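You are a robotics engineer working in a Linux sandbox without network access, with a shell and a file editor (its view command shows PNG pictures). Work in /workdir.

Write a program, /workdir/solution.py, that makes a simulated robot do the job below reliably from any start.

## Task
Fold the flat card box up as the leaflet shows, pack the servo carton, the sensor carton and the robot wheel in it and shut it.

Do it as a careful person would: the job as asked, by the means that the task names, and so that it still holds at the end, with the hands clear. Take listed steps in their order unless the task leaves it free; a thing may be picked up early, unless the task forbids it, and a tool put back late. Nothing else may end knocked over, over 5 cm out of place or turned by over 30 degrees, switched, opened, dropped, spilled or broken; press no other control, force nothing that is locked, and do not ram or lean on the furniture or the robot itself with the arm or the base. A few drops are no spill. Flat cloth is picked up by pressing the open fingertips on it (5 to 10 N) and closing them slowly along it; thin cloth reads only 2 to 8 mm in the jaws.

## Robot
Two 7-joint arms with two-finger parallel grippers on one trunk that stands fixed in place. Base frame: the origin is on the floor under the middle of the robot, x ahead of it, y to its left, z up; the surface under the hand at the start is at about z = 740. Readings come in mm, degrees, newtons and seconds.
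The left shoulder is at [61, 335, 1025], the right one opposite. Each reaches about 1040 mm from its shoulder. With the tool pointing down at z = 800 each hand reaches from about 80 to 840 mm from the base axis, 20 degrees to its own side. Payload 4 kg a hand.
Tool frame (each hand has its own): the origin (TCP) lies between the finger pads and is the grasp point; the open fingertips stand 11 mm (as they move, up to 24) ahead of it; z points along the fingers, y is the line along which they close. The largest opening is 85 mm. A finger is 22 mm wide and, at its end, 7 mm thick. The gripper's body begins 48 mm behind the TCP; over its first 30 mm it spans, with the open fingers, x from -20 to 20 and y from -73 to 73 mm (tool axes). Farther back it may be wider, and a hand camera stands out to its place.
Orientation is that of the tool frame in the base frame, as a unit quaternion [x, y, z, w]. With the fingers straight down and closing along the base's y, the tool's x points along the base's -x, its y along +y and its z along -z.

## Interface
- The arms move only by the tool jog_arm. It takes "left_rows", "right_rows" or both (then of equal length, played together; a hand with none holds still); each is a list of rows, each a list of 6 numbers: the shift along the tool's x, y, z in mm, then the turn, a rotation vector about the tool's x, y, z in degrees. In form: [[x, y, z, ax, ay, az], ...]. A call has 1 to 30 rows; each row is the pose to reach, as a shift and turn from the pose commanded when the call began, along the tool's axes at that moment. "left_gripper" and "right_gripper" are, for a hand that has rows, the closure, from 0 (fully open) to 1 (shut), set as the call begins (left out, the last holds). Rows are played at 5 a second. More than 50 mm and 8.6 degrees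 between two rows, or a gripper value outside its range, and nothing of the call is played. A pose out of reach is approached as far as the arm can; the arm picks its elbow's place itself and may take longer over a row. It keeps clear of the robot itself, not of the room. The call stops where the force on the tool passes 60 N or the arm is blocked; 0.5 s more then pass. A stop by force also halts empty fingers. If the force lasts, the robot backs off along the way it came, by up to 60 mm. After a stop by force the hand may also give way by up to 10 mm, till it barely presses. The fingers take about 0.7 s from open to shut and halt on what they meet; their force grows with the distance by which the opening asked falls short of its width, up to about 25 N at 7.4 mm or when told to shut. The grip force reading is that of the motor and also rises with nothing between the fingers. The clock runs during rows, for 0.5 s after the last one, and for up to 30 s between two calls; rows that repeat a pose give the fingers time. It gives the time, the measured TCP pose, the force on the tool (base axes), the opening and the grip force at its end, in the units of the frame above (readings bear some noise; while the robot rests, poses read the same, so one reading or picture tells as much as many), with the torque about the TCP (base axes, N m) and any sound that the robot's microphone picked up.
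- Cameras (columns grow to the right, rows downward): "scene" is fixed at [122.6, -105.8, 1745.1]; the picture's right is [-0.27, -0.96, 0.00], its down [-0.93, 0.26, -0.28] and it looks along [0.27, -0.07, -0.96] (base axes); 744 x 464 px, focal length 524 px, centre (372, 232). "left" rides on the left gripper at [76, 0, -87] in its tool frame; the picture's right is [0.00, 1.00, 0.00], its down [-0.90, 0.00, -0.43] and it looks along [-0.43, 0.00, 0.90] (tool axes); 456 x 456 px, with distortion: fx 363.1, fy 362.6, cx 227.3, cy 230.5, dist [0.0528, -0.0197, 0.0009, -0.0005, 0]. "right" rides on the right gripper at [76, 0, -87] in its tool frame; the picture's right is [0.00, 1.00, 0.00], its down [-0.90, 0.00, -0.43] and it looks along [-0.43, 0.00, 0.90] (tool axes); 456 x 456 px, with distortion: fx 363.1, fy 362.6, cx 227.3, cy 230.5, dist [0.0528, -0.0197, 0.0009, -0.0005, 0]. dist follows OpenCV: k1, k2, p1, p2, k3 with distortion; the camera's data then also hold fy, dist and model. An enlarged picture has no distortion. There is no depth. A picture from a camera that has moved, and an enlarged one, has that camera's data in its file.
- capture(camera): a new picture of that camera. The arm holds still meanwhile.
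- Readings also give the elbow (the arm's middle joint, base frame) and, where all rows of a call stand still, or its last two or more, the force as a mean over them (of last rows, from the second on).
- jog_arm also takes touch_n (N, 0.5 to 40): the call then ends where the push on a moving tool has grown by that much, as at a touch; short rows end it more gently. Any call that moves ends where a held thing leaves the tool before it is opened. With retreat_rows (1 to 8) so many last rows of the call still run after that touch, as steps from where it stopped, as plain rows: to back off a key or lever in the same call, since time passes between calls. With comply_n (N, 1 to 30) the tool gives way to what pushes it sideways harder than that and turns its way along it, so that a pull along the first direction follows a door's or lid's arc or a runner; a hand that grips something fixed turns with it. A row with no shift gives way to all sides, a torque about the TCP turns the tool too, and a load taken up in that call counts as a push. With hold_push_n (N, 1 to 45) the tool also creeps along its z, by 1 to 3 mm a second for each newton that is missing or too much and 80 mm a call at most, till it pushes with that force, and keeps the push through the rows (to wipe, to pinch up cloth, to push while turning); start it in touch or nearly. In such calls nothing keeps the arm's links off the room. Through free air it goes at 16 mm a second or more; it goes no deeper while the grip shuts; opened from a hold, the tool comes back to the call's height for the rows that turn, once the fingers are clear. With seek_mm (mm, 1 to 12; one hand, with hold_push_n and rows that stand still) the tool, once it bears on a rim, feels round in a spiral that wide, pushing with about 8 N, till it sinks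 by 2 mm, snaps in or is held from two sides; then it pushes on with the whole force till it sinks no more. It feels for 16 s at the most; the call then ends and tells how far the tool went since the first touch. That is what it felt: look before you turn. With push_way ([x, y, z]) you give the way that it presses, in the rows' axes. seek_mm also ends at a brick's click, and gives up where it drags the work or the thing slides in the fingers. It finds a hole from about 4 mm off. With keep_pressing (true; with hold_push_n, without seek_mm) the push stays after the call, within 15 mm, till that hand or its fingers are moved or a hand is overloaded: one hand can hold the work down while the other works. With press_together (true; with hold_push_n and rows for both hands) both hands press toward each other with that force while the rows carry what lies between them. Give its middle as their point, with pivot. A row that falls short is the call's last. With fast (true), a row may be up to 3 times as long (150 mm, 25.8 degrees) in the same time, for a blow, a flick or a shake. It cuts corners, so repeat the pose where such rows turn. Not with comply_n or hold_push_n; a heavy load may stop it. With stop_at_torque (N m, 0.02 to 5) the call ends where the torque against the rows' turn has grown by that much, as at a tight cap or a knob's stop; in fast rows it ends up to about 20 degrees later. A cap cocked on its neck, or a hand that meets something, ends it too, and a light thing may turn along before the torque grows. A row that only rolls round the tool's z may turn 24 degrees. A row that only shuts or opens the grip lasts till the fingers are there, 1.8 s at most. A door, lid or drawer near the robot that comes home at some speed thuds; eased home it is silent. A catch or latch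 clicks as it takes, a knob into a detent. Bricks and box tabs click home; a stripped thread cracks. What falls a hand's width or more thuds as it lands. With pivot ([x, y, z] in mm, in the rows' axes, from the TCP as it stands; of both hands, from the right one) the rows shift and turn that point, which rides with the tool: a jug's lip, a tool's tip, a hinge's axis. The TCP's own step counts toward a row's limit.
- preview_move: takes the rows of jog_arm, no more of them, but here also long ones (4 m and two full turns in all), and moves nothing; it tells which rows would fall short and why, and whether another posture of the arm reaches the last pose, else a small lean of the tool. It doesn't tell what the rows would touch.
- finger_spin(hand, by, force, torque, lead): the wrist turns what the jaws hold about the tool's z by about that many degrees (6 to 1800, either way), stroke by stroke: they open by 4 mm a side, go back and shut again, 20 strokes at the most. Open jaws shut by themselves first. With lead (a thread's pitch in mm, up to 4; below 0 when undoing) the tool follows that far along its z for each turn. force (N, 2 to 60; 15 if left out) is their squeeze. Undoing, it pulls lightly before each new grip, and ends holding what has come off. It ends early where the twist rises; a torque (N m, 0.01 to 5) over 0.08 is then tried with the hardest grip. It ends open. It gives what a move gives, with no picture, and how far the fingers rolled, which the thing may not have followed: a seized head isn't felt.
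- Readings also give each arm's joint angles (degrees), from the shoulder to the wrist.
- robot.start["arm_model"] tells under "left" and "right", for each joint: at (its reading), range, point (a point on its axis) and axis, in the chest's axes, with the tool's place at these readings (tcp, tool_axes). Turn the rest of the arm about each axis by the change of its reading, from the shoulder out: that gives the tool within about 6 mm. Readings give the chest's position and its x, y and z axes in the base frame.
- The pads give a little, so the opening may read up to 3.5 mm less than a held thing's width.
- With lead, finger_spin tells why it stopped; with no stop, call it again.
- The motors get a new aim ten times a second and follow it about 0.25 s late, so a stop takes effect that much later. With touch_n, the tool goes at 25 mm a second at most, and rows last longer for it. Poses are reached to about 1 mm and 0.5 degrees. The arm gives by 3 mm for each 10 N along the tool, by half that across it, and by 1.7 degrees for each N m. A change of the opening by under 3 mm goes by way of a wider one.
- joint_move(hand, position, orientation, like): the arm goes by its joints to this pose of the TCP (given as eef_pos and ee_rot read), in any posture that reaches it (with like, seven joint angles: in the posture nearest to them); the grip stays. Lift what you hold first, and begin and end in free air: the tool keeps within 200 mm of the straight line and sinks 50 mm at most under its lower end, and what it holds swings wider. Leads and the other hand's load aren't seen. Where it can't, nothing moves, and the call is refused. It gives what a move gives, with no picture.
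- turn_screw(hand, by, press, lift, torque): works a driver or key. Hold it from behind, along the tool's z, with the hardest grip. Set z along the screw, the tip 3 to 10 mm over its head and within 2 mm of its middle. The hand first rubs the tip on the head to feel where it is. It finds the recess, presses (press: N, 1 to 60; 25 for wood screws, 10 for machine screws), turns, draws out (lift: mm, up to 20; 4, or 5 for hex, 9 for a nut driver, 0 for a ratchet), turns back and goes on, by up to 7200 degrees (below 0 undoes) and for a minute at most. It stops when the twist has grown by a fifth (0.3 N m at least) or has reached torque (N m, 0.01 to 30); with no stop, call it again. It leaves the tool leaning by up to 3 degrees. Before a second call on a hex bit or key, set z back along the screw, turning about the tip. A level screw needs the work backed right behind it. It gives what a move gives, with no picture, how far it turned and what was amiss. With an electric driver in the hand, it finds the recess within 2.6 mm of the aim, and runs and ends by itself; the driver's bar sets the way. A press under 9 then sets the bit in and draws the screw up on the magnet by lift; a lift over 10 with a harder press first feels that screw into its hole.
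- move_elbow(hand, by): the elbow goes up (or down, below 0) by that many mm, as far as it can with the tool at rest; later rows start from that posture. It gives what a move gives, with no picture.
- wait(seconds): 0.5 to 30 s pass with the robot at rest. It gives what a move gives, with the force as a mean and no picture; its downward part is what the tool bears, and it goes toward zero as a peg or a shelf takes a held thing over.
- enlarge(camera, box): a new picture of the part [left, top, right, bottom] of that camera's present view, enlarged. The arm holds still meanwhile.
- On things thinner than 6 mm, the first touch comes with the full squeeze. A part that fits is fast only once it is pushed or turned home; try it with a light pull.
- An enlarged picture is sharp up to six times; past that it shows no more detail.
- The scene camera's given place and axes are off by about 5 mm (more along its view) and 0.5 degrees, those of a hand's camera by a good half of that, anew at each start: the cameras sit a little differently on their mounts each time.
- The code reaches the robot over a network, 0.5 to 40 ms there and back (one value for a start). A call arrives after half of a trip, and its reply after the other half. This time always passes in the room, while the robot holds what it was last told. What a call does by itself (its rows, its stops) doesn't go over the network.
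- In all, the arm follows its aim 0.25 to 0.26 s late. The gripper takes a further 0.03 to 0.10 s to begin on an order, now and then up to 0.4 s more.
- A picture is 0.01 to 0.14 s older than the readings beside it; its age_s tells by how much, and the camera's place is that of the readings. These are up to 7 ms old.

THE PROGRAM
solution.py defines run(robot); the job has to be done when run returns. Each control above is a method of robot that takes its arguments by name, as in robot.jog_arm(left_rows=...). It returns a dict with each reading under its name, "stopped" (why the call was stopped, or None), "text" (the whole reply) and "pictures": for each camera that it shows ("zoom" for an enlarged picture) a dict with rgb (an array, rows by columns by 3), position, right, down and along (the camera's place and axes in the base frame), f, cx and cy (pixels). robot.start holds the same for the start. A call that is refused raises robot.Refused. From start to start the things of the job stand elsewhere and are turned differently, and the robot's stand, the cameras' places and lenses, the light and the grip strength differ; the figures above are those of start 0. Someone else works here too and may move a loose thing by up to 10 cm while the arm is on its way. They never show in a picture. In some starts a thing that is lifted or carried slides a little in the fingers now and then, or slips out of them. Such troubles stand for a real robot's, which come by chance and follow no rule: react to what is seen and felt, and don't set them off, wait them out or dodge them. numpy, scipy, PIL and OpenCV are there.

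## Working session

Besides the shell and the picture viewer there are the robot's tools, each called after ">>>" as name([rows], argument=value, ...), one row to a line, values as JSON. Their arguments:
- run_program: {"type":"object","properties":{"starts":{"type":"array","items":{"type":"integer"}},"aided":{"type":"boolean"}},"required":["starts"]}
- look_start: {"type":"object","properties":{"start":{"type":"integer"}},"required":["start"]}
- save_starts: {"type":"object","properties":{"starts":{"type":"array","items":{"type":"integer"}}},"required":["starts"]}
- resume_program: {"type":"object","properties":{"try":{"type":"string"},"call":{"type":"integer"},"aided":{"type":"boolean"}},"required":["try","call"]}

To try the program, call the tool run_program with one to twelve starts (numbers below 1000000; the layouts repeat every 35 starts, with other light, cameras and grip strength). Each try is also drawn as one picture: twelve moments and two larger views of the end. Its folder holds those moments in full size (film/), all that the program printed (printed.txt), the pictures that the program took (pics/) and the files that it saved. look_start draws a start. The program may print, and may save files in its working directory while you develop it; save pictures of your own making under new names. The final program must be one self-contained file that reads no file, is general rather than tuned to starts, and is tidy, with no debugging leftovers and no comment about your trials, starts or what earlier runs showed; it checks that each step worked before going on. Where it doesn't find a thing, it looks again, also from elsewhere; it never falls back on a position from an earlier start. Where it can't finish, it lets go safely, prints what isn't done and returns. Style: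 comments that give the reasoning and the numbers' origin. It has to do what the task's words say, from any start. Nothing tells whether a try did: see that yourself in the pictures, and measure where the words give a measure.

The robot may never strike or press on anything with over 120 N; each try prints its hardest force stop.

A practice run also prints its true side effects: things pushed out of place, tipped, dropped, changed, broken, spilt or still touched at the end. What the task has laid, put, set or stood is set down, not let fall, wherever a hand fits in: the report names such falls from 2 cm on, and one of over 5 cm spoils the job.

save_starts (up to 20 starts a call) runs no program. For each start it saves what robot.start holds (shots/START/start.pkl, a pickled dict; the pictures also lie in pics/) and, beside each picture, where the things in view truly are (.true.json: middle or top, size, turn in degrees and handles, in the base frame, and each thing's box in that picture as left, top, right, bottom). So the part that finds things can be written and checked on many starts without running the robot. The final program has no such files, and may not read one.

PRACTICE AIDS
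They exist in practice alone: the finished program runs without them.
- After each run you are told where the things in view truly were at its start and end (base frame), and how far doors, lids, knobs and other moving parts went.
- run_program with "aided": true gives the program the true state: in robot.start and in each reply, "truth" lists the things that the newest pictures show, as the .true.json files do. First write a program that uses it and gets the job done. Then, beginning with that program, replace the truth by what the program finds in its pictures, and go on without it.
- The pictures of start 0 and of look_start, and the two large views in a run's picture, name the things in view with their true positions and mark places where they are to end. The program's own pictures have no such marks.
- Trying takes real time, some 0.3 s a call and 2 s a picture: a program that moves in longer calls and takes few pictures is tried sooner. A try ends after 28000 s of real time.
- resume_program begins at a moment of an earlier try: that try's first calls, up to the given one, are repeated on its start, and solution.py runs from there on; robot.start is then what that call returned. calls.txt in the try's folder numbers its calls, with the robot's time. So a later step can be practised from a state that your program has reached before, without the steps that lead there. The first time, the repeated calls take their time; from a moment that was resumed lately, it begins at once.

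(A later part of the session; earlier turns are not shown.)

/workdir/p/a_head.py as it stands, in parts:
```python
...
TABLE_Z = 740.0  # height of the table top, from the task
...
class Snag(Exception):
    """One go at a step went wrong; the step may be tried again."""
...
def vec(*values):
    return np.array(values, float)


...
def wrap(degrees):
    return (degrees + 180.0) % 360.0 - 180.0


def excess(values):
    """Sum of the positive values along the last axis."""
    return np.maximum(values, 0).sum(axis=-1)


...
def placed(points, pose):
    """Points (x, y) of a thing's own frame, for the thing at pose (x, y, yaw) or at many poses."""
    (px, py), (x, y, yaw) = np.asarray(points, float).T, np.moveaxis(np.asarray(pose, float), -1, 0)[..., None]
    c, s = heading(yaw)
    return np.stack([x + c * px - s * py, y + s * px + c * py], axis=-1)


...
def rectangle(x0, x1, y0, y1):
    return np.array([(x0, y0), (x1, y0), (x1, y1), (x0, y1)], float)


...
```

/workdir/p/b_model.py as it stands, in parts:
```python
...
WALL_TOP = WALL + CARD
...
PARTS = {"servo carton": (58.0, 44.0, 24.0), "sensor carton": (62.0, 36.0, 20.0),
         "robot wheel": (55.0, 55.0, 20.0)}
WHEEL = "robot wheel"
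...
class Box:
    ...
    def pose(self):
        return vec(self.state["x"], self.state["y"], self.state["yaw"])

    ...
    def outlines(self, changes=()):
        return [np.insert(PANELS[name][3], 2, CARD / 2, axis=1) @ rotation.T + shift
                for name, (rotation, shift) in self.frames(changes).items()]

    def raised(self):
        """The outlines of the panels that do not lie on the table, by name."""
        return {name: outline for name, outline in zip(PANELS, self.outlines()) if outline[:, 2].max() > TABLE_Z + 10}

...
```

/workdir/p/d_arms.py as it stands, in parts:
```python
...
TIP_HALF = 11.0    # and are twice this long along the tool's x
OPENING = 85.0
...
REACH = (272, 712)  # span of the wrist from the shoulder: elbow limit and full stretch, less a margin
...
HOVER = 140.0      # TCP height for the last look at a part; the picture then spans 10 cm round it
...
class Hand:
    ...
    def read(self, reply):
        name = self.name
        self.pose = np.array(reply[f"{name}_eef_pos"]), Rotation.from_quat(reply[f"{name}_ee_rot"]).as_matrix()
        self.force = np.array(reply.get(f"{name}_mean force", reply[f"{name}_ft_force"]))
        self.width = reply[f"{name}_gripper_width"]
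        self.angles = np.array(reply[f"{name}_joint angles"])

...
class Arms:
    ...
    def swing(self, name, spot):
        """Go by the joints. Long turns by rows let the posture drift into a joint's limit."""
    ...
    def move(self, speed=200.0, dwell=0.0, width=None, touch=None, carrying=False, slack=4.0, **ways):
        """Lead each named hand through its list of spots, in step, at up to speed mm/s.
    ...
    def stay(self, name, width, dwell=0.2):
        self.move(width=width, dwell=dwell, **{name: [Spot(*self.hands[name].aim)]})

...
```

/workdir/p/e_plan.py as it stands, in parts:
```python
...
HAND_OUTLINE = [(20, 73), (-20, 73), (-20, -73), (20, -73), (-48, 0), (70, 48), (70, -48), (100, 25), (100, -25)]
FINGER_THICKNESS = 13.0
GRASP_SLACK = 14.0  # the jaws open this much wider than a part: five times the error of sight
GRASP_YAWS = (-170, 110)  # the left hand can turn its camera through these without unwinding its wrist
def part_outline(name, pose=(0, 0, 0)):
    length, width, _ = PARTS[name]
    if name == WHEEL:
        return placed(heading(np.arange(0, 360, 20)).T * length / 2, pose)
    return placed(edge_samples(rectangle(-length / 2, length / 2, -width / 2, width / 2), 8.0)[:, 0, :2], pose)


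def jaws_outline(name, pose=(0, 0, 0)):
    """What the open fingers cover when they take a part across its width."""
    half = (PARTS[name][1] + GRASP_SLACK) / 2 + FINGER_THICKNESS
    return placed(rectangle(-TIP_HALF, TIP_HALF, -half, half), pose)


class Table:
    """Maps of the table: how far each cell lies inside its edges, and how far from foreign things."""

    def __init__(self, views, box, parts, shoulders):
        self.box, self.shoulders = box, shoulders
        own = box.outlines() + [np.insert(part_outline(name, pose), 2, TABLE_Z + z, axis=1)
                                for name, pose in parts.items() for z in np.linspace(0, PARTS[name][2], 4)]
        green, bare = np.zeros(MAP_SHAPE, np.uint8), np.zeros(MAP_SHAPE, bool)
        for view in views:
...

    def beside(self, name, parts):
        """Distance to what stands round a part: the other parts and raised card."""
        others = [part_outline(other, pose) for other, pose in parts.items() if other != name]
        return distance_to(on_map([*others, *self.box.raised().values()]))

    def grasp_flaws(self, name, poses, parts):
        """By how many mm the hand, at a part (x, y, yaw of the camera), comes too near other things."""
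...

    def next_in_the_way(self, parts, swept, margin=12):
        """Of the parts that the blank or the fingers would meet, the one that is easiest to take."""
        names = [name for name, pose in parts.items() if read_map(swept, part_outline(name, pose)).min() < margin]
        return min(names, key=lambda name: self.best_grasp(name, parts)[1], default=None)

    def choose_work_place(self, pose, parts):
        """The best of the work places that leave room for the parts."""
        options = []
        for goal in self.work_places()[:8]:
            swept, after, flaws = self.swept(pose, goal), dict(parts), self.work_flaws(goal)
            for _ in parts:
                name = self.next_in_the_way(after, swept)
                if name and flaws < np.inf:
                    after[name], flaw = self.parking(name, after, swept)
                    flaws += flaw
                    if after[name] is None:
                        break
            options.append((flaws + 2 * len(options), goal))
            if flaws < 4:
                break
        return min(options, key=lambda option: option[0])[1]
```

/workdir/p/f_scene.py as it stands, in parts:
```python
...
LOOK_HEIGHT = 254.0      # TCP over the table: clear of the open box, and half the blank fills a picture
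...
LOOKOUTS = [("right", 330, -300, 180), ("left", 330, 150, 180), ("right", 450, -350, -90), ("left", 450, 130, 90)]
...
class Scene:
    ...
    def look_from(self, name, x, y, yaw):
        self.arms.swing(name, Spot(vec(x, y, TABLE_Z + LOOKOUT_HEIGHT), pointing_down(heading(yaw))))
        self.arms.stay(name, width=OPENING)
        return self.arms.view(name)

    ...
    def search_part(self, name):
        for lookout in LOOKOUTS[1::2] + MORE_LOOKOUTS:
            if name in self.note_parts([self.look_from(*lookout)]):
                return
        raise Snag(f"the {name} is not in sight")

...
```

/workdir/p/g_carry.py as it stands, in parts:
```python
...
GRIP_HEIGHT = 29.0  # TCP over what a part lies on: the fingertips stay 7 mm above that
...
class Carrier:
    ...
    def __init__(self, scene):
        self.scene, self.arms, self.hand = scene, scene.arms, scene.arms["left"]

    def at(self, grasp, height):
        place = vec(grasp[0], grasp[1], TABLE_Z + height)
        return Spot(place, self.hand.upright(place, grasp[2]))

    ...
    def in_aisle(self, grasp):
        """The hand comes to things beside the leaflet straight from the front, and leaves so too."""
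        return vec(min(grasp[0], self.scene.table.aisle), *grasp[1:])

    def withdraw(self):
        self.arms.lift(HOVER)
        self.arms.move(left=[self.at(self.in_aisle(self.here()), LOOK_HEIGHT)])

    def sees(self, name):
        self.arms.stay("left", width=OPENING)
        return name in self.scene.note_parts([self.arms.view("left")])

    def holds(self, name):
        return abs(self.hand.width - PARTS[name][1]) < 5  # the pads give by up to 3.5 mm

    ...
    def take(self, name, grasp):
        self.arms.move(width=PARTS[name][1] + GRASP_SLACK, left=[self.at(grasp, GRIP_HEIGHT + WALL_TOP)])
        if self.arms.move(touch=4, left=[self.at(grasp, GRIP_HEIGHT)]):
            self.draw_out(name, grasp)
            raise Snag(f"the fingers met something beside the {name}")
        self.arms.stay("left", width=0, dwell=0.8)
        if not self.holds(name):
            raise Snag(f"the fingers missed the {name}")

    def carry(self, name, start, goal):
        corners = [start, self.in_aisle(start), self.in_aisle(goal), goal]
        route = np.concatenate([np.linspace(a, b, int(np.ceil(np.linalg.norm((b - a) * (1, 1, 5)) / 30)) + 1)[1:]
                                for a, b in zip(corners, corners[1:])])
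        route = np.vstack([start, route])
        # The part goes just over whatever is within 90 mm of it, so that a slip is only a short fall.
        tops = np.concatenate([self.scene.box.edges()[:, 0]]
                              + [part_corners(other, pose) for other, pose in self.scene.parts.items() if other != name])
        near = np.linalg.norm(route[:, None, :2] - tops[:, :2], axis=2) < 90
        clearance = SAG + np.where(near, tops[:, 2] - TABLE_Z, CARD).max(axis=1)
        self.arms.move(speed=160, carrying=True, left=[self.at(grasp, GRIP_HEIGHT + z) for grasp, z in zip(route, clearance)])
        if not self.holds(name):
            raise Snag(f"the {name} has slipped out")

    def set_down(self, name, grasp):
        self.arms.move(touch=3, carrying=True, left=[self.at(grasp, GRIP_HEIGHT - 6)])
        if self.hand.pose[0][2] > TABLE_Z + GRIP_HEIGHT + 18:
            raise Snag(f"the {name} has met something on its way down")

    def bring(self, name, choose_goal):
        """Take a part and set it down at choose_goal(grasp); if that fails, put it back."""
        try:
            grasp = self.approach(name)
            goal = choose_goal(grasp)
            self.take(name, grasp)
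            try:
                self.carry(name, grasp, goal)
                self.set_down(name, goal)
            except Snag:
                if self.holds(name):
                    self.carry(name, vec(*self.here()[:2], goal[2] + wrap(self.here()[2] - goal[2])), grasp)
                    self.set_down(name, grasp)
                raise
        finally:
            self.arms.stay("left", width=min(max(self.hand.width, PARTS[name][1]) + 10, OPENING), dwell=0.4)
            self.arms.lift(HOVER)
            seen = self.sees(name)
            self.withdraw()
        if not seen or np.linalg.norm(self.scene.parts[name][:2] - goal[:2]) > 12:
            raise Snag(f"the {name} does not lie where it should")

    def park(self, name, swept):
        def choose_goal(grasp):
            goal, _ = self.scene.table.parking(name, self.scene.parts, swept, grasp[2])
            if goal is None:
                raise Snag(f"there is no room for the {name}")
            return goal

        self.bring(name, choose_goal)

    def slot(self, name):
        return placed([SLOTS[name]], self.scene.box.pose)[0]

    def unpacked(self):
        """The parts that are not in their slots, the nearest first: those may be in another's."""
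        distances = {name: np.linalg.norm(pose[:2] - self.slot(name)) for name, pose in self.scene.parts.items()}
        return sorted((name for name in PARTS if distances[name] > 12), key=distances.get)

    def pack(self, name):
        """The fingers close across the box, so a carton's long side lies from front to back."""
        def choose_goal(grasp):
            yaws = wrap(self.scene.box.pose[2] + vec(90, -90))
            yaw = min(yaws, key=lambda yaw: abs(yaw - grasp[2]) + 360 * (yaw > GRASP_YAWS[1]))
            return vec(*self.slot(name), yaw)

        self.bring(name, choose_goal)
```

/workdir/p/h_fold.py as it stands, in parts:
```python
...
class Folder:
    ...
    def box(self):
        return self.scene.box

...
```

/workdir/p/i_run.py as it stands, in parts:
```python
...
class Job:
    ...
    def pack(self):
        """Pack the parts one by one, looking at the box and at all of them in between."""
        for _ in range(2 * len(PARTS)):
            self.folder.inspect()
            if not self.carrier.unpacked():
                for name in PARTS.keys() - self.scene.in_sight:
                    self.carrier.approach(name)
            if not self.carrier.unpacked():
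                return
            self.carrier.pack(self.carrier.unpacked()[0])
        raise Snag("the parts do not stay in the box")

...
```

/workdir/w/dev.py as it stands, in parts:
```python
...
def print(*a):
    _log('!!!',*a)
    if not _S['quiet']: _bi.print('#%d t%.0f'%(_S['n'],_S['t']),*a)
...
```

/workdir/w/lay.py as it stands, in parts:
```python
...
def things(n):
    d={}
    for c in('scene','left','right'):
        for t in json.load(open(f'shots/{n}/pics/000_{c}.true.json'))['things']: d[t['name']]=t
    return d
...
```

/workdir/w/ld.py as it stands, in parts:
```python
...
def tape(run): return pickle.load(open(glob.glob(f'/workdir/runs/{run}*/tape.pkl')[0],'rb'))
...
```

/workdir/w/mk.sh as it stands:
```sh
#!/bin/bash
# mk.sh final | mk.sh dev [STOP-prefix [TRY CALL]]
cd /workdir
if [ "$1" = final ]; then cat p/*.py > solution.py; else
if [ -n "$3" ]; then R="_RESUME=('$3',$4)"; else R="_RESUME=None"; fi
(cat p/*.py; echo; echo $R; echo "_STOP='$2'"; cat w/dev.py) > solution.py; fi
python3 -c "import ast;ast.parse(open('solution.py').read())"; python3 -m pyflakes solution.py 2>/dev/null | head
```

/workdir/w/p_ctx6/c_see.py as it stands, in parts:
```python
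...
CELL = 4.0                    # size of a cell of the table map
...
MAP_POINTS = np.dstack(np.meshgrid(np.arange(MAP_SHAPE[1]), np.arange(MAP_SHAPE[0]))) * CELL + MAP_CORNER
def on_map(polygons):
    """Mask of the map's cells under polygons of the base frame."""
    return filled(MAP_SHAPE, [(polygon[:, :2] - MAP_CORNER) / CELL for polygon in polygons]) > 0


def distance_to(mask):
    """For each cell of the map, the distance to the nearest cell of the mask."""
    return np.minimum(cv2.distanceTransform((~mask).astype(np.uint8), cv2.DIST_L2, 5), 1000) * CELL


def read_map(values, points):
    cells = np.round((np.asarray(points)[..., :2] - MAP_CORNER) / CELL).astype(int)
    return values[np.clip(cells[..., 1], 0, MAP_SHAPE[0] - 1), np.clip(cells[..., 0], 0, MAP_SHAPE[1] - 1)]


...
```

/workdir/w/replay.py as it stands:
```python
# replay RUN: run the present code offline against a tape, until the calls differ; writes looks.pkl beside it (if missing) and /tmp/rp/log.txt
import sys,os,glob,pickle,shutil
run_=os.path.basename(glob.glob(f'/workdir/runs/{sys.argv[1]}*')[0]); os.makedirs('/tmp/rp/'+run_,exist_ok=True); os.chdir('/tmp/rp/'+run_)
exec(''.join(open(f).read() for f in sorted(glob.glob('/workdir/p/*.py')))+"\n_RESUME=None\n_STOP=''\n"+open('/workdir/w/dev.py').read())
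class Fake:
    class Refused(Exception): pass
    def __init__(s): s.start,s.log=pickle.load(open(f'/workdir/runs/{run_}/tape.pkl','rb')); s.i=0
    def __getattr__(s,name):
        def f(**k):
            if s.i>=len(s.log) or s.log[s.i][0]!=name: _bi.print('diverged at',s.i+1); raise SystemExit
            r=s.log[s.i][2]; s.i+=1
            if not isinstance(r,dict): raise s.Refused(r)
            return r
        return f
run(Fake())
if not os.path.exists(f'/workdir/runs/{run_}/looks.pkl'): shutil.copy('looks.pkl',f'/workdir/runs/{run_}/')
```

```bash
cd /workdir; python3 - <<'E'
import pickle,numpy as np
st,log=pickle.load(open('/workdir/runs/050_start22/tape.pkl','rb'))
last=None
for i,(n,k,r) in enumerate(log[:490]):
    if isinstance(r,dict):
        for t in r.get('truth',[]):
            if t['name']=='sensor carton':
                c=np.array(t['centre'])
                if last is None or np.linalg.norm(c-last)>1.5 or 460<i<468: print(i+1,n,r.get('time'),c,t.get('yaw'),r.get('left_eef_pos'))
                last=c
E
cat > w/e.py <<'E'
import sys,re; sys.path.insert(0,'w'); from sub import sub
def cut(f,a,b,new=''):
    import os
    f='/workdir/p/'+[x for x in os.listdir('/workdir/p') if x.startswith(f)][0]
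    s=open(f).read(); i=s.index(a); j=s.index(b,i); open(f,'w').write(s[:i]+new+s[j:])
cut('e','def jaws_outline','class Table','''def jaws_outline(span, pose=(0, 0, 0)):
    """What the open fingers cover when they take a thing that is span wide between them."""
    half = (span + GRASP_SLACK) / 2 + FINGER_THICKNESS
    return placed(rectangle(-TIP_HALF, TIP_HALF, -half, half), pose)


''')
cut('e','    def beside(self','    def next_in_the_way','''    def grasp_flaws(self, name, span, poses, parts):
        """By how many mm the hand, at a part (x, y, yaw of the camera), comes too near other things."""
        walls = distance_to(on_map(self.box.raised().values()))
        others = distance_to(on_map([part_outline(other, pose) for other, pose in parts.items() if other != name]))
        jaws = jaws_outline(span)
        flaws = excess(12 - read_map(np.minimum(walls, others), placed(np.concatenate([jaws, jaws * (1, 0.75)]), poses)))
        # With a wall between its fingers the hand would carry the box off.
        between = np.concatenate([jaws * (1, share) for share in np.linspace(0, 1, 12)])
        flaws = np.where(read_map(walls, placed(between, poses)).min(axis=-1) < CELL, np.inf, flaws)
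        for share in (0, 0.33, 0.67):  # at the part, and on its way out to the aisle
            on_way = np.array(poses, float)
            on_way[..., 0] -= share * np.maximum(on_way[..., 0] - self.aisle, 0)
            flaws += excess(12 - read_map(self.room, placed(HAND_OUTLINE, on_way)))
        return flaws

    def best_grasp(self, name, parts):
        """The flaws of the best way to take a part, the camera's yaw, and the span of the jaws.

        A carton is taken by its ends only if its sides are hemmed in.
        """
        (x, y, yaw), (length, width, _) = parts[name], PARTS[name]
        ways = [(width, np.arange(-150.0, 91, 15), 0)] if name == WHEEL else [
            (width, wrap(yaw + vec(0, 180)), 0), (length, wrap(yaw + vec(90, 270)), 20)]
        options = []
        for span, yaws, penalty in ways:
            poses = np.array([(x, y, yaw) for yaw in yaws if GRASP_YAWS[0] <= yaw <= GRASP_YAWS[1]])
            flaws = self.grasp_flaws(name, span, poses, parts) + penalty
            best = np.argmin(flaws + 0.01 * abs(abs(poses[:, 2]) - 90))  # it is packed at a yaw of +-90
            options.append((flaws[best], poses[best, 2], span))
        return min(options)

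    def parking(self, name, span, parts, swept, yaw=0.0):
        """The hand's pose for setting a part down clear of the blank and of the others, and its flaws."""
        shoulder, width = self.shoulders["left"], PARTS[name][1]
        cells = MAP_POINTS[::2, ::2][((self.inside > 28) & (swept > 28) & (self.room > 28))[::2, ::2]]
        cells = cells[np.linalg.norm(cells - shoulder[:2], axis=1) < REACH[1] + 30]
        if not len(cells):
            return None, np.inf
        poses = np.concatenate([np.insert(cells, 2, angle, axis=1) for angle in range(-150, 91, 30)])
        flaws, lying = self.grasp_flaws(name, span, poses, parts), poses
        if span != width:  # the next time it has to be taken by its sides
            lying = poses + (0, 0, 90)
            flaws += np.minimum(*[self.grasp_flaws(name, width, poses + (0, 0, quarter), parts) for quarter in (90, -90)])
        taken = distance_to(on_map([outline for other, pose in parts.items() if other != name
                                    for outline in (part_outline(other, pose), jaws_outline(PARTS[other][1], pose))]))
        rim = placed(part_outline(name), lying)
        for distances, margin in ((self.inside, 12), (swept, 20), (self.room, 12), (taken, 16)):
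            flaws += np.maximum(margin - read_map(distances, rim).min(axis=1), 0) * 2
        # Filling the room from its far left leaves most for the next part. The table's very edge,
        # the arm's full stretch and a long turn from the grasp's yaw are second best.
        reach = np.linalg.norm(poses[:, :2] - shoulder[:2], axis=1)
        best = np.argmin(flaws - 0.01 * (poses[:, 0] + poses[:, 1]) + 0.05 * np.maximum(reach - 670, 0)
                         + 0.04 * np.maximum(65 - read_map(self.inside, poses), 0) + 0.003 * abs(poses[:, 2] - yaw))
        return poses[best], flaws[best]

''')
sub('e','self.best_grasp(name, parts)[1], default','self.best_grasp(name, parts)[0], default')
sub('e','self.parking(name, after, swept)','self.parking(name, PARTS[name][1], after, swept)')
cut('g','    def holds(self','    def carry(self','''    def holds(self):
        return abs(self.hand.width - self.span) < 5  # the pads give by up to 3.5 mm

    def planned_grasp(self, name):
        flaws, yaw, self.span = self.scene.table.best_grasp(name, self.scene.parts)
        if flaws == np.inf:
            raise Snag(f"the {name} lies too near a wall of the box")
        return vec(*self.scene.parts[name][:2], yaw)

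    def approach(self, name):
        """Come over a part and see it there, since it may have been moved; gives the grasp."""
        for _ in range(3):
            planned = self.planned_grasp(name)
            self.withdraw()
            if self.arms["right"].aim[0][1] > planned[1] - 180:  # the other hand would be in the way
                self.scene.look_from(*LOOKOUTS[2])
            self.arms.swing("left", self.at(self.in_aisle(planned), LOOK_HEIGHT))
            self.arms.move(width=OPENING, left=[self.at(planned, HOVER)])
            if not self.sees(name):
                self.withdraw()
                self.scene.search_part(name)
                continue
            x, y, yaw = self.scene.parts[name]
            twist = 0 if name == WHEEL else wrap(4 * (yaw - planned[2])) / 4
            if np.hypot(x - planned[0], y - planned[1]) < 10 and abs(twist) < 15:
                return vec(x, y, planned[2] + twist)
        raise Snag(f"the {name} is not where it was seen")

    def take(self, name, grasp):
        self.arms.move(width=self.span + GRASP_SLACK, left=[self.at(grasp, GRIP_HEIGHT + WALL_TOP)])
        self.arms.move(touch=4, left=[self.at(grasp, GRIP_HEIGHT)])
        if self.hand.pose[0][2] > TABLE_Z + GRIP_HEIGHT + 8:  # the pads would have less than 5 mm of it
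            raise Snag(f"the fingers met something beside the {name}")
        self.arms.stay("left", width=0, dwell=0.8)
        if not self.holds():
            raise Snag(f"the fingers missed the {name}")
        self.unsettled.add(name)

''')
sub('g','''scene, scene.arms, scene.arms["left"]
''','''scene, scene.arms, scene.arms["left"]
        self.span = OPENING     # of the part that is being handled, between the jaws
        self.unsettled = set()  # parts that have been taken up and not yet set down properly
''')
sub('g','''        if not self.holds(name):
            raise Snag(f"the {name} has slipped out")''','''        if not self.holds():
            raise Snag(f"the {name} has slipped out")''')
sub('g','''has met something on its way down")
''','''has met something on its way down")
        self.unsettled.remove(name)
''')
sub('g','if self.holds(name):','if self.holds():')
sub('g','max(self.hand.width, PARTS[name][1]) + 10','max(self.hand.width, self.span) + 10')
cut('g','    def park(self','    def slot(self','''    def parking(self, name, swept, grasp):
        goal, flaws = self.scene.table.parking(name, self.span, self.scene.parts, swept, grasp[2])
        if flaws == np.inf:
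            raise Snag(f"there is no room for the {name}")
        return goal

    def park(self, name, swept):
        self.bring(name, partial(self.parking, name, swept))

''')
cut('g','    def unpacked(self','    def pack(self','''    def unpacked(self):
        """The parts that have not been set in their slots, the nearest first: it may be in another's."""
        distances = {name: np.linalg.norm(pose[:2] - self.slot(name)) for name, pose in self.scene.parts.items()}
        return sorted((name for name in PARTS if distances[name] > 12 or name in self.unsettled), key=distances.get)

''')
sub('g','''        def choose_goal(grasp):
            yaws =''','''        def choose_goal(grasp):
            if self.span != PARTS[name][1]:  # held by its ends, it first goes where its sides are free
                return self.parking(name, distance_to(on_map(self.scene.box.outlines())), grasp)
            yaws =''')
sub('i','for _ in range(2 * len(PARTS)):','for _ in range(3 * len(PARTS)):')
E
python3 w/e.py; w/mk.sh dev; cat w/tp.py
```

```text
1 joint_move 3.2 [278. 208. 750.] 4.0 [475.5, 263.9, 1075.3]
35 jog_arm 76.4 [278. 213. 750.] 4.0 [275.4, 211.7, 770.3]
36 jog_arm 79.8 [623. 188. 784.] 0.0 [619.0, 188.3, 804.1]
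37 jog_arm 81.9 [623. 189. 752.] 1.0 [619.3, 188.5, 772.3]
38 jog_arm 83.2 [623. 188. 750.] 0.0 [619.3, 188.6, 773.5]
462 capture None [623. 188. 750.] 0.0 None
463 jog_arm 827.1 [597. 197. 750.] 0.0 [621.6, 188.9, 824.4]
464 jog_arm 829.9 [566. 207. 750.] 0.0 [623.0, 188.8, 768.3]
465 jog_arm 831.8 [566. 207. 750.] 0.0 [622.9, 188.8, 768.1]
466 jog_arm 833.5 [566. 207. 750.] 0.0 [622.9, 188.8, 768.1]
467 jog_arm 834.8 [566. 207. 750.] 0.0 [623.0, 190.7, 878.7]
468 jog_arm 836.2 [566. 207. 750.] 0.0 [623.2, 190.6, 878.7]
484 jog_arm 864.7 [440.  48. 825.] -69.0 [438.9, 51.1, 843.8]
485 jog_arm 866.6 [488.  69. 750.] -86.0 [439.1, 51.1, 844.2]
import sys,pickle,time,glob
exec(''.join(open(f).read() for f in sorted(glob.glob('p/[a-e]_*.py'))))
np.set_printoptions(precision=1,suppress=True,linewidth=200)
sys.path.insert(0,'w'); from lay import things
IT=pickle.load(open('w/items.pkl','rb'))
def draw(T,pose,goal,parts,after,swept,tag):
    im=np.zeros(MAP_SHAPE+(3,),np.uint8); im[T.inside>0]=(60,110,60); im[swept==0]=(70,130,160); im[T.room==0]=(220,220,220)
    im=cv2.resize(im,None,fx=2,fy=2,interpolation=0)
    px=lambda P:np.round((P-MAP_CORNER)/2).astype(np.int32)
    for o in FLAT_BLANK: cv2.polylines(im,[px(placed(o,pose))],1,(0,60,120)); cv2.polylines(im,[px(placed(o,goal))],1,(0,220,255))
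    for k,c in zip(PARTS,((255,80,0),(0,0,255),(0,255,255))):
        if k in parts:
            cv2.polylines(im,[px(part_outline(k,parts[k]))],1,c); cv2.fillPoly(im,[px(part_outline(k,after[k]))],c)
            g=vec(*after[k][:2],T.best_grasp(k,after)[0]); cv2.polylines(im,[cv2.convexHull(px(placed(HAND_OUTLINE,g)))],1,c)
    im=np.ascontiguousarray(im[130:680,110:560].transpose(1,0,2)[::-1,::-1]); cv2.putText(im,tag,(5,20),0,0.6,(0,0,255),2); return im
def plan(T,pose,parts,arms,tag):
    t0=time.time(); goal=T.choose_work_place(pose,parts); sw=T.swept(pose,goal); after=dict(parts); o=[]
    for _ in parts:
        k=T.next_in_the_way(after,sw)
        if k: g=T.best_grasp(k,after)[1]; after[k],f=T.parking(k,after,sw); o.append('%s g%.0f p%.0f'%(k[:5],g,f))
    steps=0; p=pose
    while steps<15 and (np.linalg.norm(p[:2]-goal[:2])>1 or abs(wrap(p[2]-goal[2]))>1): P,tips=T.slide_step(p,goal); p=P[-1]; steps+=1; o.append('%s f%.0f'%(tips.ravel().astype(int).tolist(),T.slide_tips(P)[1]))
    print(tag,goal,'flaw %.0f'%T.work_flaws(goal),'aisle',T.aisle,'steps',steps,o,'%.1fs'%(time.time()-t0))
    return draw(T,pose,goal,parts,after,sw,str(tag))
if __name__=='__main__':
  ims=[]
  for n in map(int,sys.argv[1:]):
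    s=pickle.load(open(f'shots/{n}/start.pkl','rb')); arms={h:Hand(h,s) for h in('left','right')}
    V=[View(p,c,np.zeros(6)) for c,p in s['pictures'].items()]
    f=glob.glob(f'runs/043_start{n}/z.pkl')
    if f: V=[View(p,c,np.zeros(6)) for tag,c,p,_,_ in pickle.load(open(f[0],'rb'))[1] if c!='scene' and tag=='survey']+V[1:]
    bx=things(n)['flat card box']; pose=vec(*bx['centre'][:2],bx['yaw'])
    T=Table(V,Box(pose),IT[n],{h:a.shoulder for h,a in arms.items()}); ims.append(plan(T,pose,IT[n],arms,n))
  while len(ims)%4: ims.append(ims[0]*0)
  cv2.imwrite('w/m.png',cv2.resize(np.vstack([np.hstack(ims[i:i+4]) for i in range(0,len(ims),4)]),None,fx=.8,fy=.8,interpolation=cv2.INTER_AREA))
```

```bash
cd /workdir
sed -i 's/T.best_grasp(k,after)\[0\])/T.best_grasp(k,after)[1])/; s/g=T.best_grasp(k,after)\[1\]; after\[k\],f=T.parking(k,after,sw); o.append(.%s g%.0f p%.0f.%(k\[:5\],g,f))/g,_,sp=T.best_grasp(k,after); after[k],f=T.parking(k,sp,after,sw); o.append("%s g%.0f%s p%.0f"%(k[:3],g,"E" if sp!=PARTS[k][1] else "",f))/; s/o.append(.%s f%.0f.%(tips.ravel().astype(int).tolist(),T.slide_tips(P)\[1\]))/o.append("f%.0f"%T.slide_tips(P,tips)[1])/' w/tp.py; time python3 w/tp.py $(seq 0 34) 2>&1 | tr -d "'" | cut -c1-150
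```

```text
0 [398.  24. 180.] flaw 0 aisle 526.0 steps 2 [ser g0 p0, sen g0 p0, rob g0 p0, f0, f0] 0.6s
1 [410. -18. 176.] flaw 0 aisle 194.0 steps 2 [rob g0 p0, ser g12 p0, sen g24 p0, f0, f0] 0.5s
2 [362.  30. 180.] flaw 0 aisle 478.0 steps 2 [ser g0 p0, sen g0 p0, f2, f0] 0.5s
3 [404.  12. 180.] flaw 0 aisle 522.0 steps 1 [rob g0 p0, f0] 0.4s
4 [404.  12. 180.] flaw 0 aisle 514.0 steps 1 [ser g0 p0, sen g0 p0, rob g0 p0, f0] 0.6s
5 [410.  12. 180.] flaw 0 aisle 530.0 steps 5 [ser g0 p0, sen g0 p0, rob g0 p0, f0, f3, f3, f0, f0] 0.8s
6 [356.  18. 180.] flaw 0 aisle 470.0 steps 2 [f0, f0] 0.4s
7 [392.  12. 180.] flaw 0 aisle 282.0 steps 1 [ser g0 p0, rob g0 p0, f0] 0.4s
8 [392.  12. 180.] flaw 0 aisle 510.0 steps 1 [ser g0 p0, sen g0 p0, rob g0 p0, f0] 0.5s
9 [434. -12. 180.] flaw 0 aisle 646.0 steps 1 [ser g0 p0, rob g0 p0, f0] 0.4s
10 [380.  12. 180.] flaw 0 aisle 494.0 steps 1 [ser g0 p0, rob g0 p0, sen g24E p0, f0] 0.5s
11 [410. -12. 180.] flaw 0 aisle 546.0 steps 1 [ser g0 p0, sen g0 p0, f0] 0.5s
12 [458.  84. 168.] flaw 0 aisle 134.0 steps 1 [ser g0 p0, sen g0 p0, rob g0 p0, f0] 0.6s
13 [386. -12. 180.] flaw 0 aisle 234.0 steps 2 [ser g1 p0, sen g8 p0, f0, f0] 0.6s
14 [398.  12. 180.] flaw 0 aisle 506.0 steps 1 [ser g0 p0, sen g0 p0, rob g0 p0, f0] 0.6s
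15 [458.  30. 180.] flaw 0 aisle 582.0 steps 1 [sen g0 p0, ser g24 p0, f0] 0.4s
16 [386.   0. 180.] flaw 0 aisle 494.0 steps 1 [ser g0 p0, sen g0 p0, rob g0 p0, f0] 0.5s
17 [380.  12. 180.] flaw 0 aisle 502.0 steps 1 [ser g0 p0, f0] 0.4s
18 [410.  12. 180.] flaw 0 aisle 522.0 steps 1 [sen g0 p0, rob g0 p0, f0] 0.5s
19 [452.  30. 180.] flaw 0 aisle 662.0 steps 1 [ser g0 p0, rob g0 p0, f3] 0.4s
20 [404.   6. 180.] flaw 0 aisle 546.0 steps 2 [ser g0 p0, sen g0 p0, rob g0 p0, f0, f0] 0.6s
21 [398.  12. 180.] flaw 0 aisle 506.0 steps 1 [rob g0 p0, sen g20E p0, f0] 0.5s
22 [446.  84. 168.] flaw 32 aisle 106.0 steps 1 [rob g12 p0, ser g100 p0, f3] 1.0s
23 [398.   6. 180.] flaw 0 aisle 542.0 steps 5 [ser g0 p0, rob g0 p0, f0, f6, f6, f3, f0] 0.8s
24 [404.  12. 180.] flaw 0 aisle 546.0 steps 1 [ser g0 p0, sen g0 p0, rob g0 p0, f0] 0.5s
25 [410.  12. 180.] flaw 0 aisle 570.0 steps 1 [ser g0 p0, rob g0 p0, f0] 0.5s
26 [410.   6. 180.] flaw 0 aisle 558.0 steps 2 [ser g0 p0, sen g0 p3, f0, f0] 0.5s
27 [458.   6. 180.] flaw 0 aisle 222.0 steps 2 [sen g0 p0, rob g0 p0, ser g4 p0, f0, f0] 0.6s
28 [398.  12. 180.] flaw 0 aisle 618.0 steps 1 [ser g0 p0, sen g0 p0, rob g0 p0, f0] 0.5s
29 [350.  12. 180.] flaw 0 aisle 522.0 steps 1 [f0] 0.3s
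30 [410. -54. 180.] flaw 0 aisle 154.0 steps 2 [rob g0 p0, sen g4 p0, ser g23E p0, f3, f15] 0.7s
31 [374.  12. 180.] flaw 0 aisle 226.0 steps 1 [ser g0 p0, rob g0 p0, sen g8 p0, f2] 0.6s
32 [410.  12. 180.] flaw 0 aisle 530.0 steps 1 [ser g0 p0, sen g0 p0, rob g0 p0, f0] 0.4s
33 [464.  18. 192.] flaw 0 aisle 550.0 steps 2 [ser g0 p0, sen g0 p0, f3, f0] 0.5s
34 [440.  -6. 180.] flaw 0 aisle 570.0 steps 1 [ser g0 p0, rob g0 p0, f0] 0.4s
real	0m26.374s
user	0m24.740s
sys	0m0.934s
```

```bash
cd /workdir; w/mk.sh dev; python3 w/replay.py 049_start25 2>&1 | tail -3
```

```text
diverged at 332
```

>>> run_program(starts=[35,36,38,39,42,43,44,45,46,47,48,65], aided=true)

```text
start 35: the program ran to its end; ended at 847 s after 445 calls; force stops 0; side effects: none; picture: runs/051_start35/film.png
truly, at the start (base frame, mm): flat card box middle [427.0, -271.0, 742.0], turned 162.0 degrees; servo carton middle [392.0, 93.0, 752.0], turned -72.0 degrees; flat card box inside top [427.0, -273.0, 743.0], turned 162.0 degrees; sensor carton middle [289.0, -40.0, 750.0], turned -175.0 degrees; robot wheel middle [425.0, -12.0, 750.0], turned 21.0 degrees; flat card box left back ear middle [506.0, -410.0, 742.0], turned to -0.0 degrees (shut 90.0, open 0.0); flat card box back wall middle [394.0, -374.0, 742.0], turned to -0.1 degrees (shut 90.0, open 0.0); flat card box left side middle [539.0, -308.0, 742.0], turned to -0.0 degrees (shut 90.0, open 0.0); flat card box left lid wing middle [463.0, -509.0, 741.0], turned to -0.0 degrees (shut 90.0, open 0.0); flat card box lid middle [362.0, -472.0, 741.0], turned to 0.1 degrees (shut 90.0, open 0.0); flat card box left front ear middle [573.0, -206.0, 742.0], turned to -0.0 degrees (shut 90.0, open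 0.0); flat card box right back ear middle [282.0, -337.0, 742.0], turned to -0.0 degrees (shut 90.0, open 0.0); flat card box lid flap middle [331.0, -566.0, 741.0], turned to -0.0 degrees (shut 90.0, open 0.0); flat card box front wall middle [461.0, -168.0, 742.0], turned to 0.0 degrees (shut 90.0, open 0.0); flat card box right lid wing middle [259.0, -442.0, 741.0], turned to -0.0 degrees (shut 90.0, open 0.0); flat card box right side middle [315.0, -235.0, 742.0], turned to -0.0 degrees (shut 90.0, open 0.0)
truly, at the end (base frame, mm): flat card box middle [396.0, -13.0, 741.0], turned -180.0 degrees; flat card box wall top middle [396.0, 66.0, 795.0], turned to 90.1 degrees (shut 90.0, open 0.0); flat card box front wall middle [396.0, 69.0, 768.0], turned to 89.5 degrees (shut 90.0, open 0.0); flat card box inner wall middle [396.0, 62.0, 768.0], turned to 89.1 degrees (shut 90.0, open 0.0); flat card box lid middle [396.0, -18.0, 791.0], turned to 92.8 degrees (shut 90.0, open 0.0); flat card box lid flap middle [396.0, 58.0, 766.0], turned to 87.3 degrees (shut 90.0, open 0.0); flat card box left lid wing middle [480.0, -15.0, 771.0], turned to 100.2 degrees (shut 90.0, open 0.0); flat card box right lid wing middle [313.0, -16.0, 771.0], turned to 100.0 degrees (shut 90.0, open 0.0); flat card box right side middle [305.0, -14.0, 768.0], turned to 90.7 degrees (shut 90.0, open 0.0); flat card box left side middle [488.0, -12.0, 768.0], turned to 89.5 degrees (shut 90.0, open 0.0); flat card box back wall middle [397.0, -95.0, 768.0], turned to 89.7 degrees (shut 90.0, open 0.0); box leaflet middle [738.0, -201.0, 873.0], turned -91.0 degrees
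truly, parts that move: flat card box left back ear turns from 90 (shut) to 0 (open) degrees: -0 at the start, -66.3 to 165.8 on the way, 89.6 at the end; flat card box back wall turns from 90 (shut) to 0 (open) degrees: -0.1 at the start, -0.9 to 91.2 on the way, 89.7 at the end; flat card box left side turns from 90 (shut) to 0 (open) degrees: -0 at the start, -0 to 157.4 on the way, 89.5 at the end; flat card box left lid wing turns from 90 (shut) to 0 (open) degrees: -0 at the start, -0 to 172 on the way, 100.2 at the end; flat card box lid turns from 90 (shut) to 0 (open) degrees: 0.1 at the start, -0.4 to 92.8 on the way, 92.8 at the end; flat card box left front ear turns from 90 (shut) to 0 (open) degrees: -0 at the start, -66.4 to 161.1 on the way, 89.6 at the end; flat card box right back ear turns from 90 (shut) to 0 (open) degrees: -0 at the start, -73.6 to 163.7 on the way, 90 at the end; flat card box lid flap turns from 90 (shut) to 0 (open) degrees: -0 at the start, -0.1 to 119.3 on the way, 87.3 at the end
#445 t846 The box is folded, packed and shut.

start 36: the program ran to its end; ended at 849 s after 430 calls; force stops 0; side effects: none; picture: runs/051_start36/film.png
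truly, at the start (base frame, mm): flat card box middle [333.0, -264.0, 741.0], turned -166.0 degrees; servo carton middle [401.0, 63.0, 752.0], turned -123.0 degrees; flat card box inside top [333.0, -266.0, 743.0], turned -166.0 degrees; sensor carton middle [308.0, 53.0, 750.0], turned 44.0 degrees; robot wheel middle [562.0, -28.0, 750.0], turned -11.0 degrees; flat card box left back ear middle [474.0, -339.0, 741.0], turned to 0.0 degrees (shut 90.0, open 0.0); flat card box left lid wing middle [490.0, -446.0, 741.0], turned to 0.0 degrees (shut 90.0, open 0.0); flat card box left side middle [447.0, -235.0, 741.0], turned to 0.0 degrees (shut 90.0, open 0.0); box leaflet middle [721.0, -331.0, 873.0], turned -86.0 degrees; flat card box back wall middle [360.0, -369.0, 741.0], turned to -0.0 degrees (shut 90.0, open 0.0); flat card box lid middle [385.0, -469.0, 741.0], turned to 0.0 degrees (shut 90.0, open 0.0); flat card box left front ear middle [420.0, -131.0, 741.0], turned to -0.0 degrees (shut 90.0, open 0.0); flat card box lid flap middle [410.0, -564.0, 741.0], turned to 0.0 degrees (shut 90.0, open 0.0); flat card box front wall middle [306.0, -160.0, 741.0], turned to -0.0 degrees (shut 90.0, open 0.0); flat card box right back ear middle [245.0, -398.0, 741.0], turned to 0.0 degrees (shut 90.0, open 0.0); flat card box right lid wing middle [282.0, -499.0, 741.0], turned to 0.0 degrees (shut 90.0, open 0.0)
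truly, at the end (base frame, mm): flat card box wall top middle [394.0, 80.0, 795.0], turned to 87.7 degrees (shut 90.0, open 0.0); flat card box front wall middle [394.0, 83.0, 768.0], turned to 89.5 degrees (shut 90.0, open 0.0); flat card box inner wall middle [395.0, 76.0, 769.0], turned to 91.5 degrees (shut 90.0, open 0.0); flat card box lid middle [395.0, -5.0, 791.0], turned to 94.3 degrees (shut 90.0, open 0.0); flat card box lid flap middle [395.0, 72.0, 766.0], turned to 85.6 degrees (shut 90.0, open 0.0); flat card box left lid wing middle [479.0, -2.0, 771.0], turned to 100.0 degrees (shut 90.0, open 0.0); flat card box right lid wing middle [312.0, -3.0, 771.0], turned to 100.0 degrees (shut 90.0, open 0.0); flat card box left side middle [487.0, 2.0, 768.0], turned to 89.6 degrees (shut 90.0, open 0.0); flat card box right side middle [304.0, 1.0, 768.0], turned to 91.0 degrees (shut 90.0, open 0.0); flat card box back wall middle [396.0, -81.0, 768.0], turned to 88.2 degrees (shut 90.0, open 0.0); box leaflet middle [721.0, -331.0, 873.0], turned -86.0 degrees
truly, parts that move: flat card box left back ear turns from 90 (shut) to 0 (open) degrees: 0 at the start, -68 to 166.4 on the way, 89.5 at the end; flat card box left lid wing turns from 90 (shut) to 0 (open) degrees: 0 at the start, 0 to 172 on the way, 100 at the end; flat card box left side turns from 90 (shut) to 0 (open) degrees: 0 at the start, -0.1 to 157.8 on the way, 89.6 at the end; flat card box back wall turns from 90 (shut) to 0 (open) degrees: -0 at the start, -0.7 to 90.9 on the way, 88.2 at the end; flat card box lid turns from 90 (shut) to 0 (open) degrees: 0 at the start, -0.4 to 94.3 on the way, 94.3 at the end; flat card box left front ear turns from 90 (shut) to 0 (open) degrees: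 -0 at the start, -68.1 to 162.7 on the way, 89.6 at the end; flat card box lid flap turns from 90 (shut) to 0 (open) degrees: 0 at the start, 0 to 120.4 on the way, 85.6 at the end; flat card box front wall turns from 90 (shut) to 0 (open) degrees: -0 at the start, -0.1 to 90.5 on the way, 89.5 at the end
#430 t849 The box is folded, packed and shut.

start 38: the program ran to its end; ended at 769 s after 398 calls; force stops 0; side effects: none; picture: runs/051_start38/film.png
truly, at the start (base frame, mm): flat card box middle [402.0, -114.0, 742.0], turned -161.0 degrees; servo carton middle [314.0, 248.0, 752.0], turned 93.0 degrees; flat card box inside top [403.0, -115.0, 743.0], turned -161.0 degrees; sensor carton middle [501.0, 254.0, 750.0], turned -107.0 degrees; robot wheel middle [549.0, 145.0, 750.0], turned -102.0 degrees; flat card box left side middle [514.0, -76.0, 742.0], turned to -0.0 degrees (shut 90.0, open 0.0); flat card box left back ear middle [549.0, -178.0, 742.0], turned to -0.0 degrees (shut 90.0, open 0.0); box leaflet middle [738.0, -193.0, 873.0], turned -88.0 degrees; flat card box left front ear middle [480.0, 26.0, 742.0], turned to -0.0 degrees (shut 90.0, open 0.0); flat card box back wall middle [437.0, -216.0, 742.0], turned to -0.1 degrees (shut 90.0, open 0.0); flat card box front wall middle [368.0, -11.0, 742.0], turned to 0.0 degrees (shut 90.0, open 0.0); flat card box wall top middle [358.0, 17.0, 742.0], turned to -0.0 degrees (shut 90.0, open 0.0); flat card box left lid wing middle [573.0, -283.0, 741.0], turned to -0.0 degrees (shut 90.0, open 0.0); flat card box inner wall middle [349.0, 45.0, 742.0], turned to 0.0 degrees (shut 90.0, open 0.0); flat card box lid middle [470.0, -314.0, 741.0], turned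 to 0.1 degrees (shut 90.0, open 0.0); flat card box right side middle [291.0, -152.0, 742.0], turned to -0.0 degrees (shut 90.0, open 0.0)
truly, at the end (base frame, mm): flat card box middle [403.0, 14.0, 741.0], turned -180.0 degrees; flat card box wall top middle [402.0, 92.0, 794.0], turned to 93.0 degrees (shut 90.0, open 0.0); flat card box front wall middle [402.0, 96.0, 768.0], turned to 89.5 degrees (shut 90.0, open 0.0); flat card box inner wall middle [402.0, 88.0, 768.0], turned to 86.2 degrees (shut 90.0, open 0.0); flat card box lid flap middle [402.0, 84.0, 769.0], turned to 86.1 degrees (shut 90.0, open 0.0); flat card box lid middle [403.0, 7.0, 793.0], turned to 93.7 degrees (shut 90.0, open 0.0); flat card box right lid wing middle [319.0, 9.0, 772.0], turned to 99.9 degrees (shut 90.0, open 0.0); flat card box left lid wing middle [486.0, 10.0, 772.0], turned to 100.1 degrees (shut 90.0, open 0.0); flat card box right side middle [312.0, 13.0, 768.0], turned to 90.7 degrees (shut 90.0, open 0.0); flat card box left side middle [494.0, 14.0, 768.0], turned to 89.6 degrees (shut 90.0, open 0.0); flat card box back wall middle [403.0, -69.0, 768.0], turned to 87.8 degrees (shut 90.0, open 0.0); box leaflet middle [738.0, -193.0, 873.0], turned -88.0 degrees; black plug middle [359.0, -545.0, 746.0], turned -90.0 degrees; green plug middle [467.0, -550.0, 746.0], turned -90.0 degrees; red plug middle [413.0, -585.0, 746.0], turned -90.0 degrees; blue plug middle [521.0, -575.0, 746.0], turned -90.0 degrees
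truly, parts that move: flat card box left side turns from 90 (shut) to 0 (open) degrees: -0 at the start, -0 to 157.5 on the way, 89.6 at the end; flat card box left back ear turns from 90 (shut) to 0 (open) degrees: -0 at the start, -66.6 to 164.6 on the way, 89.5 at the end; flat card box left front ear turns from 90 (shut) to 0 (open) degrees: -0 at the start, -66.7 to 162.4 on the way, 89.6 at the end; flat card box back wall turns from 90 (shut) to 0 (open) degrees: -0.1 at the start, -1 to 91.3 on the way, 87.8 at the end; flat card box front wall turns from 90 (shut) to 0 (open) degrees: 0 at the start, -0.1 to 90.5 on the way, 89.5 at the end; flat card box wall top turns from 90 (shut) to 0 (open) degrees: -0 at the start, -0.2 to 98.5 on the way, 93 at the end; flat card box left lid wing turns from 90 (shut) to 0 (open) degrees: -0 at the start, -0 to 172 on the way, 100.1 at the end; flat card box inner wall turns from 90 (shut) to 0 (open) degrees: 0 at the start, 0 to 109.1 on the way, 86.2 at the end
#398 t769 The box is folded, packed and shut.

start 39: the program ran to its end; ended at 852 s after 429 calls; force stops 0; side effects: none; picture: runs/051_start39/film.png
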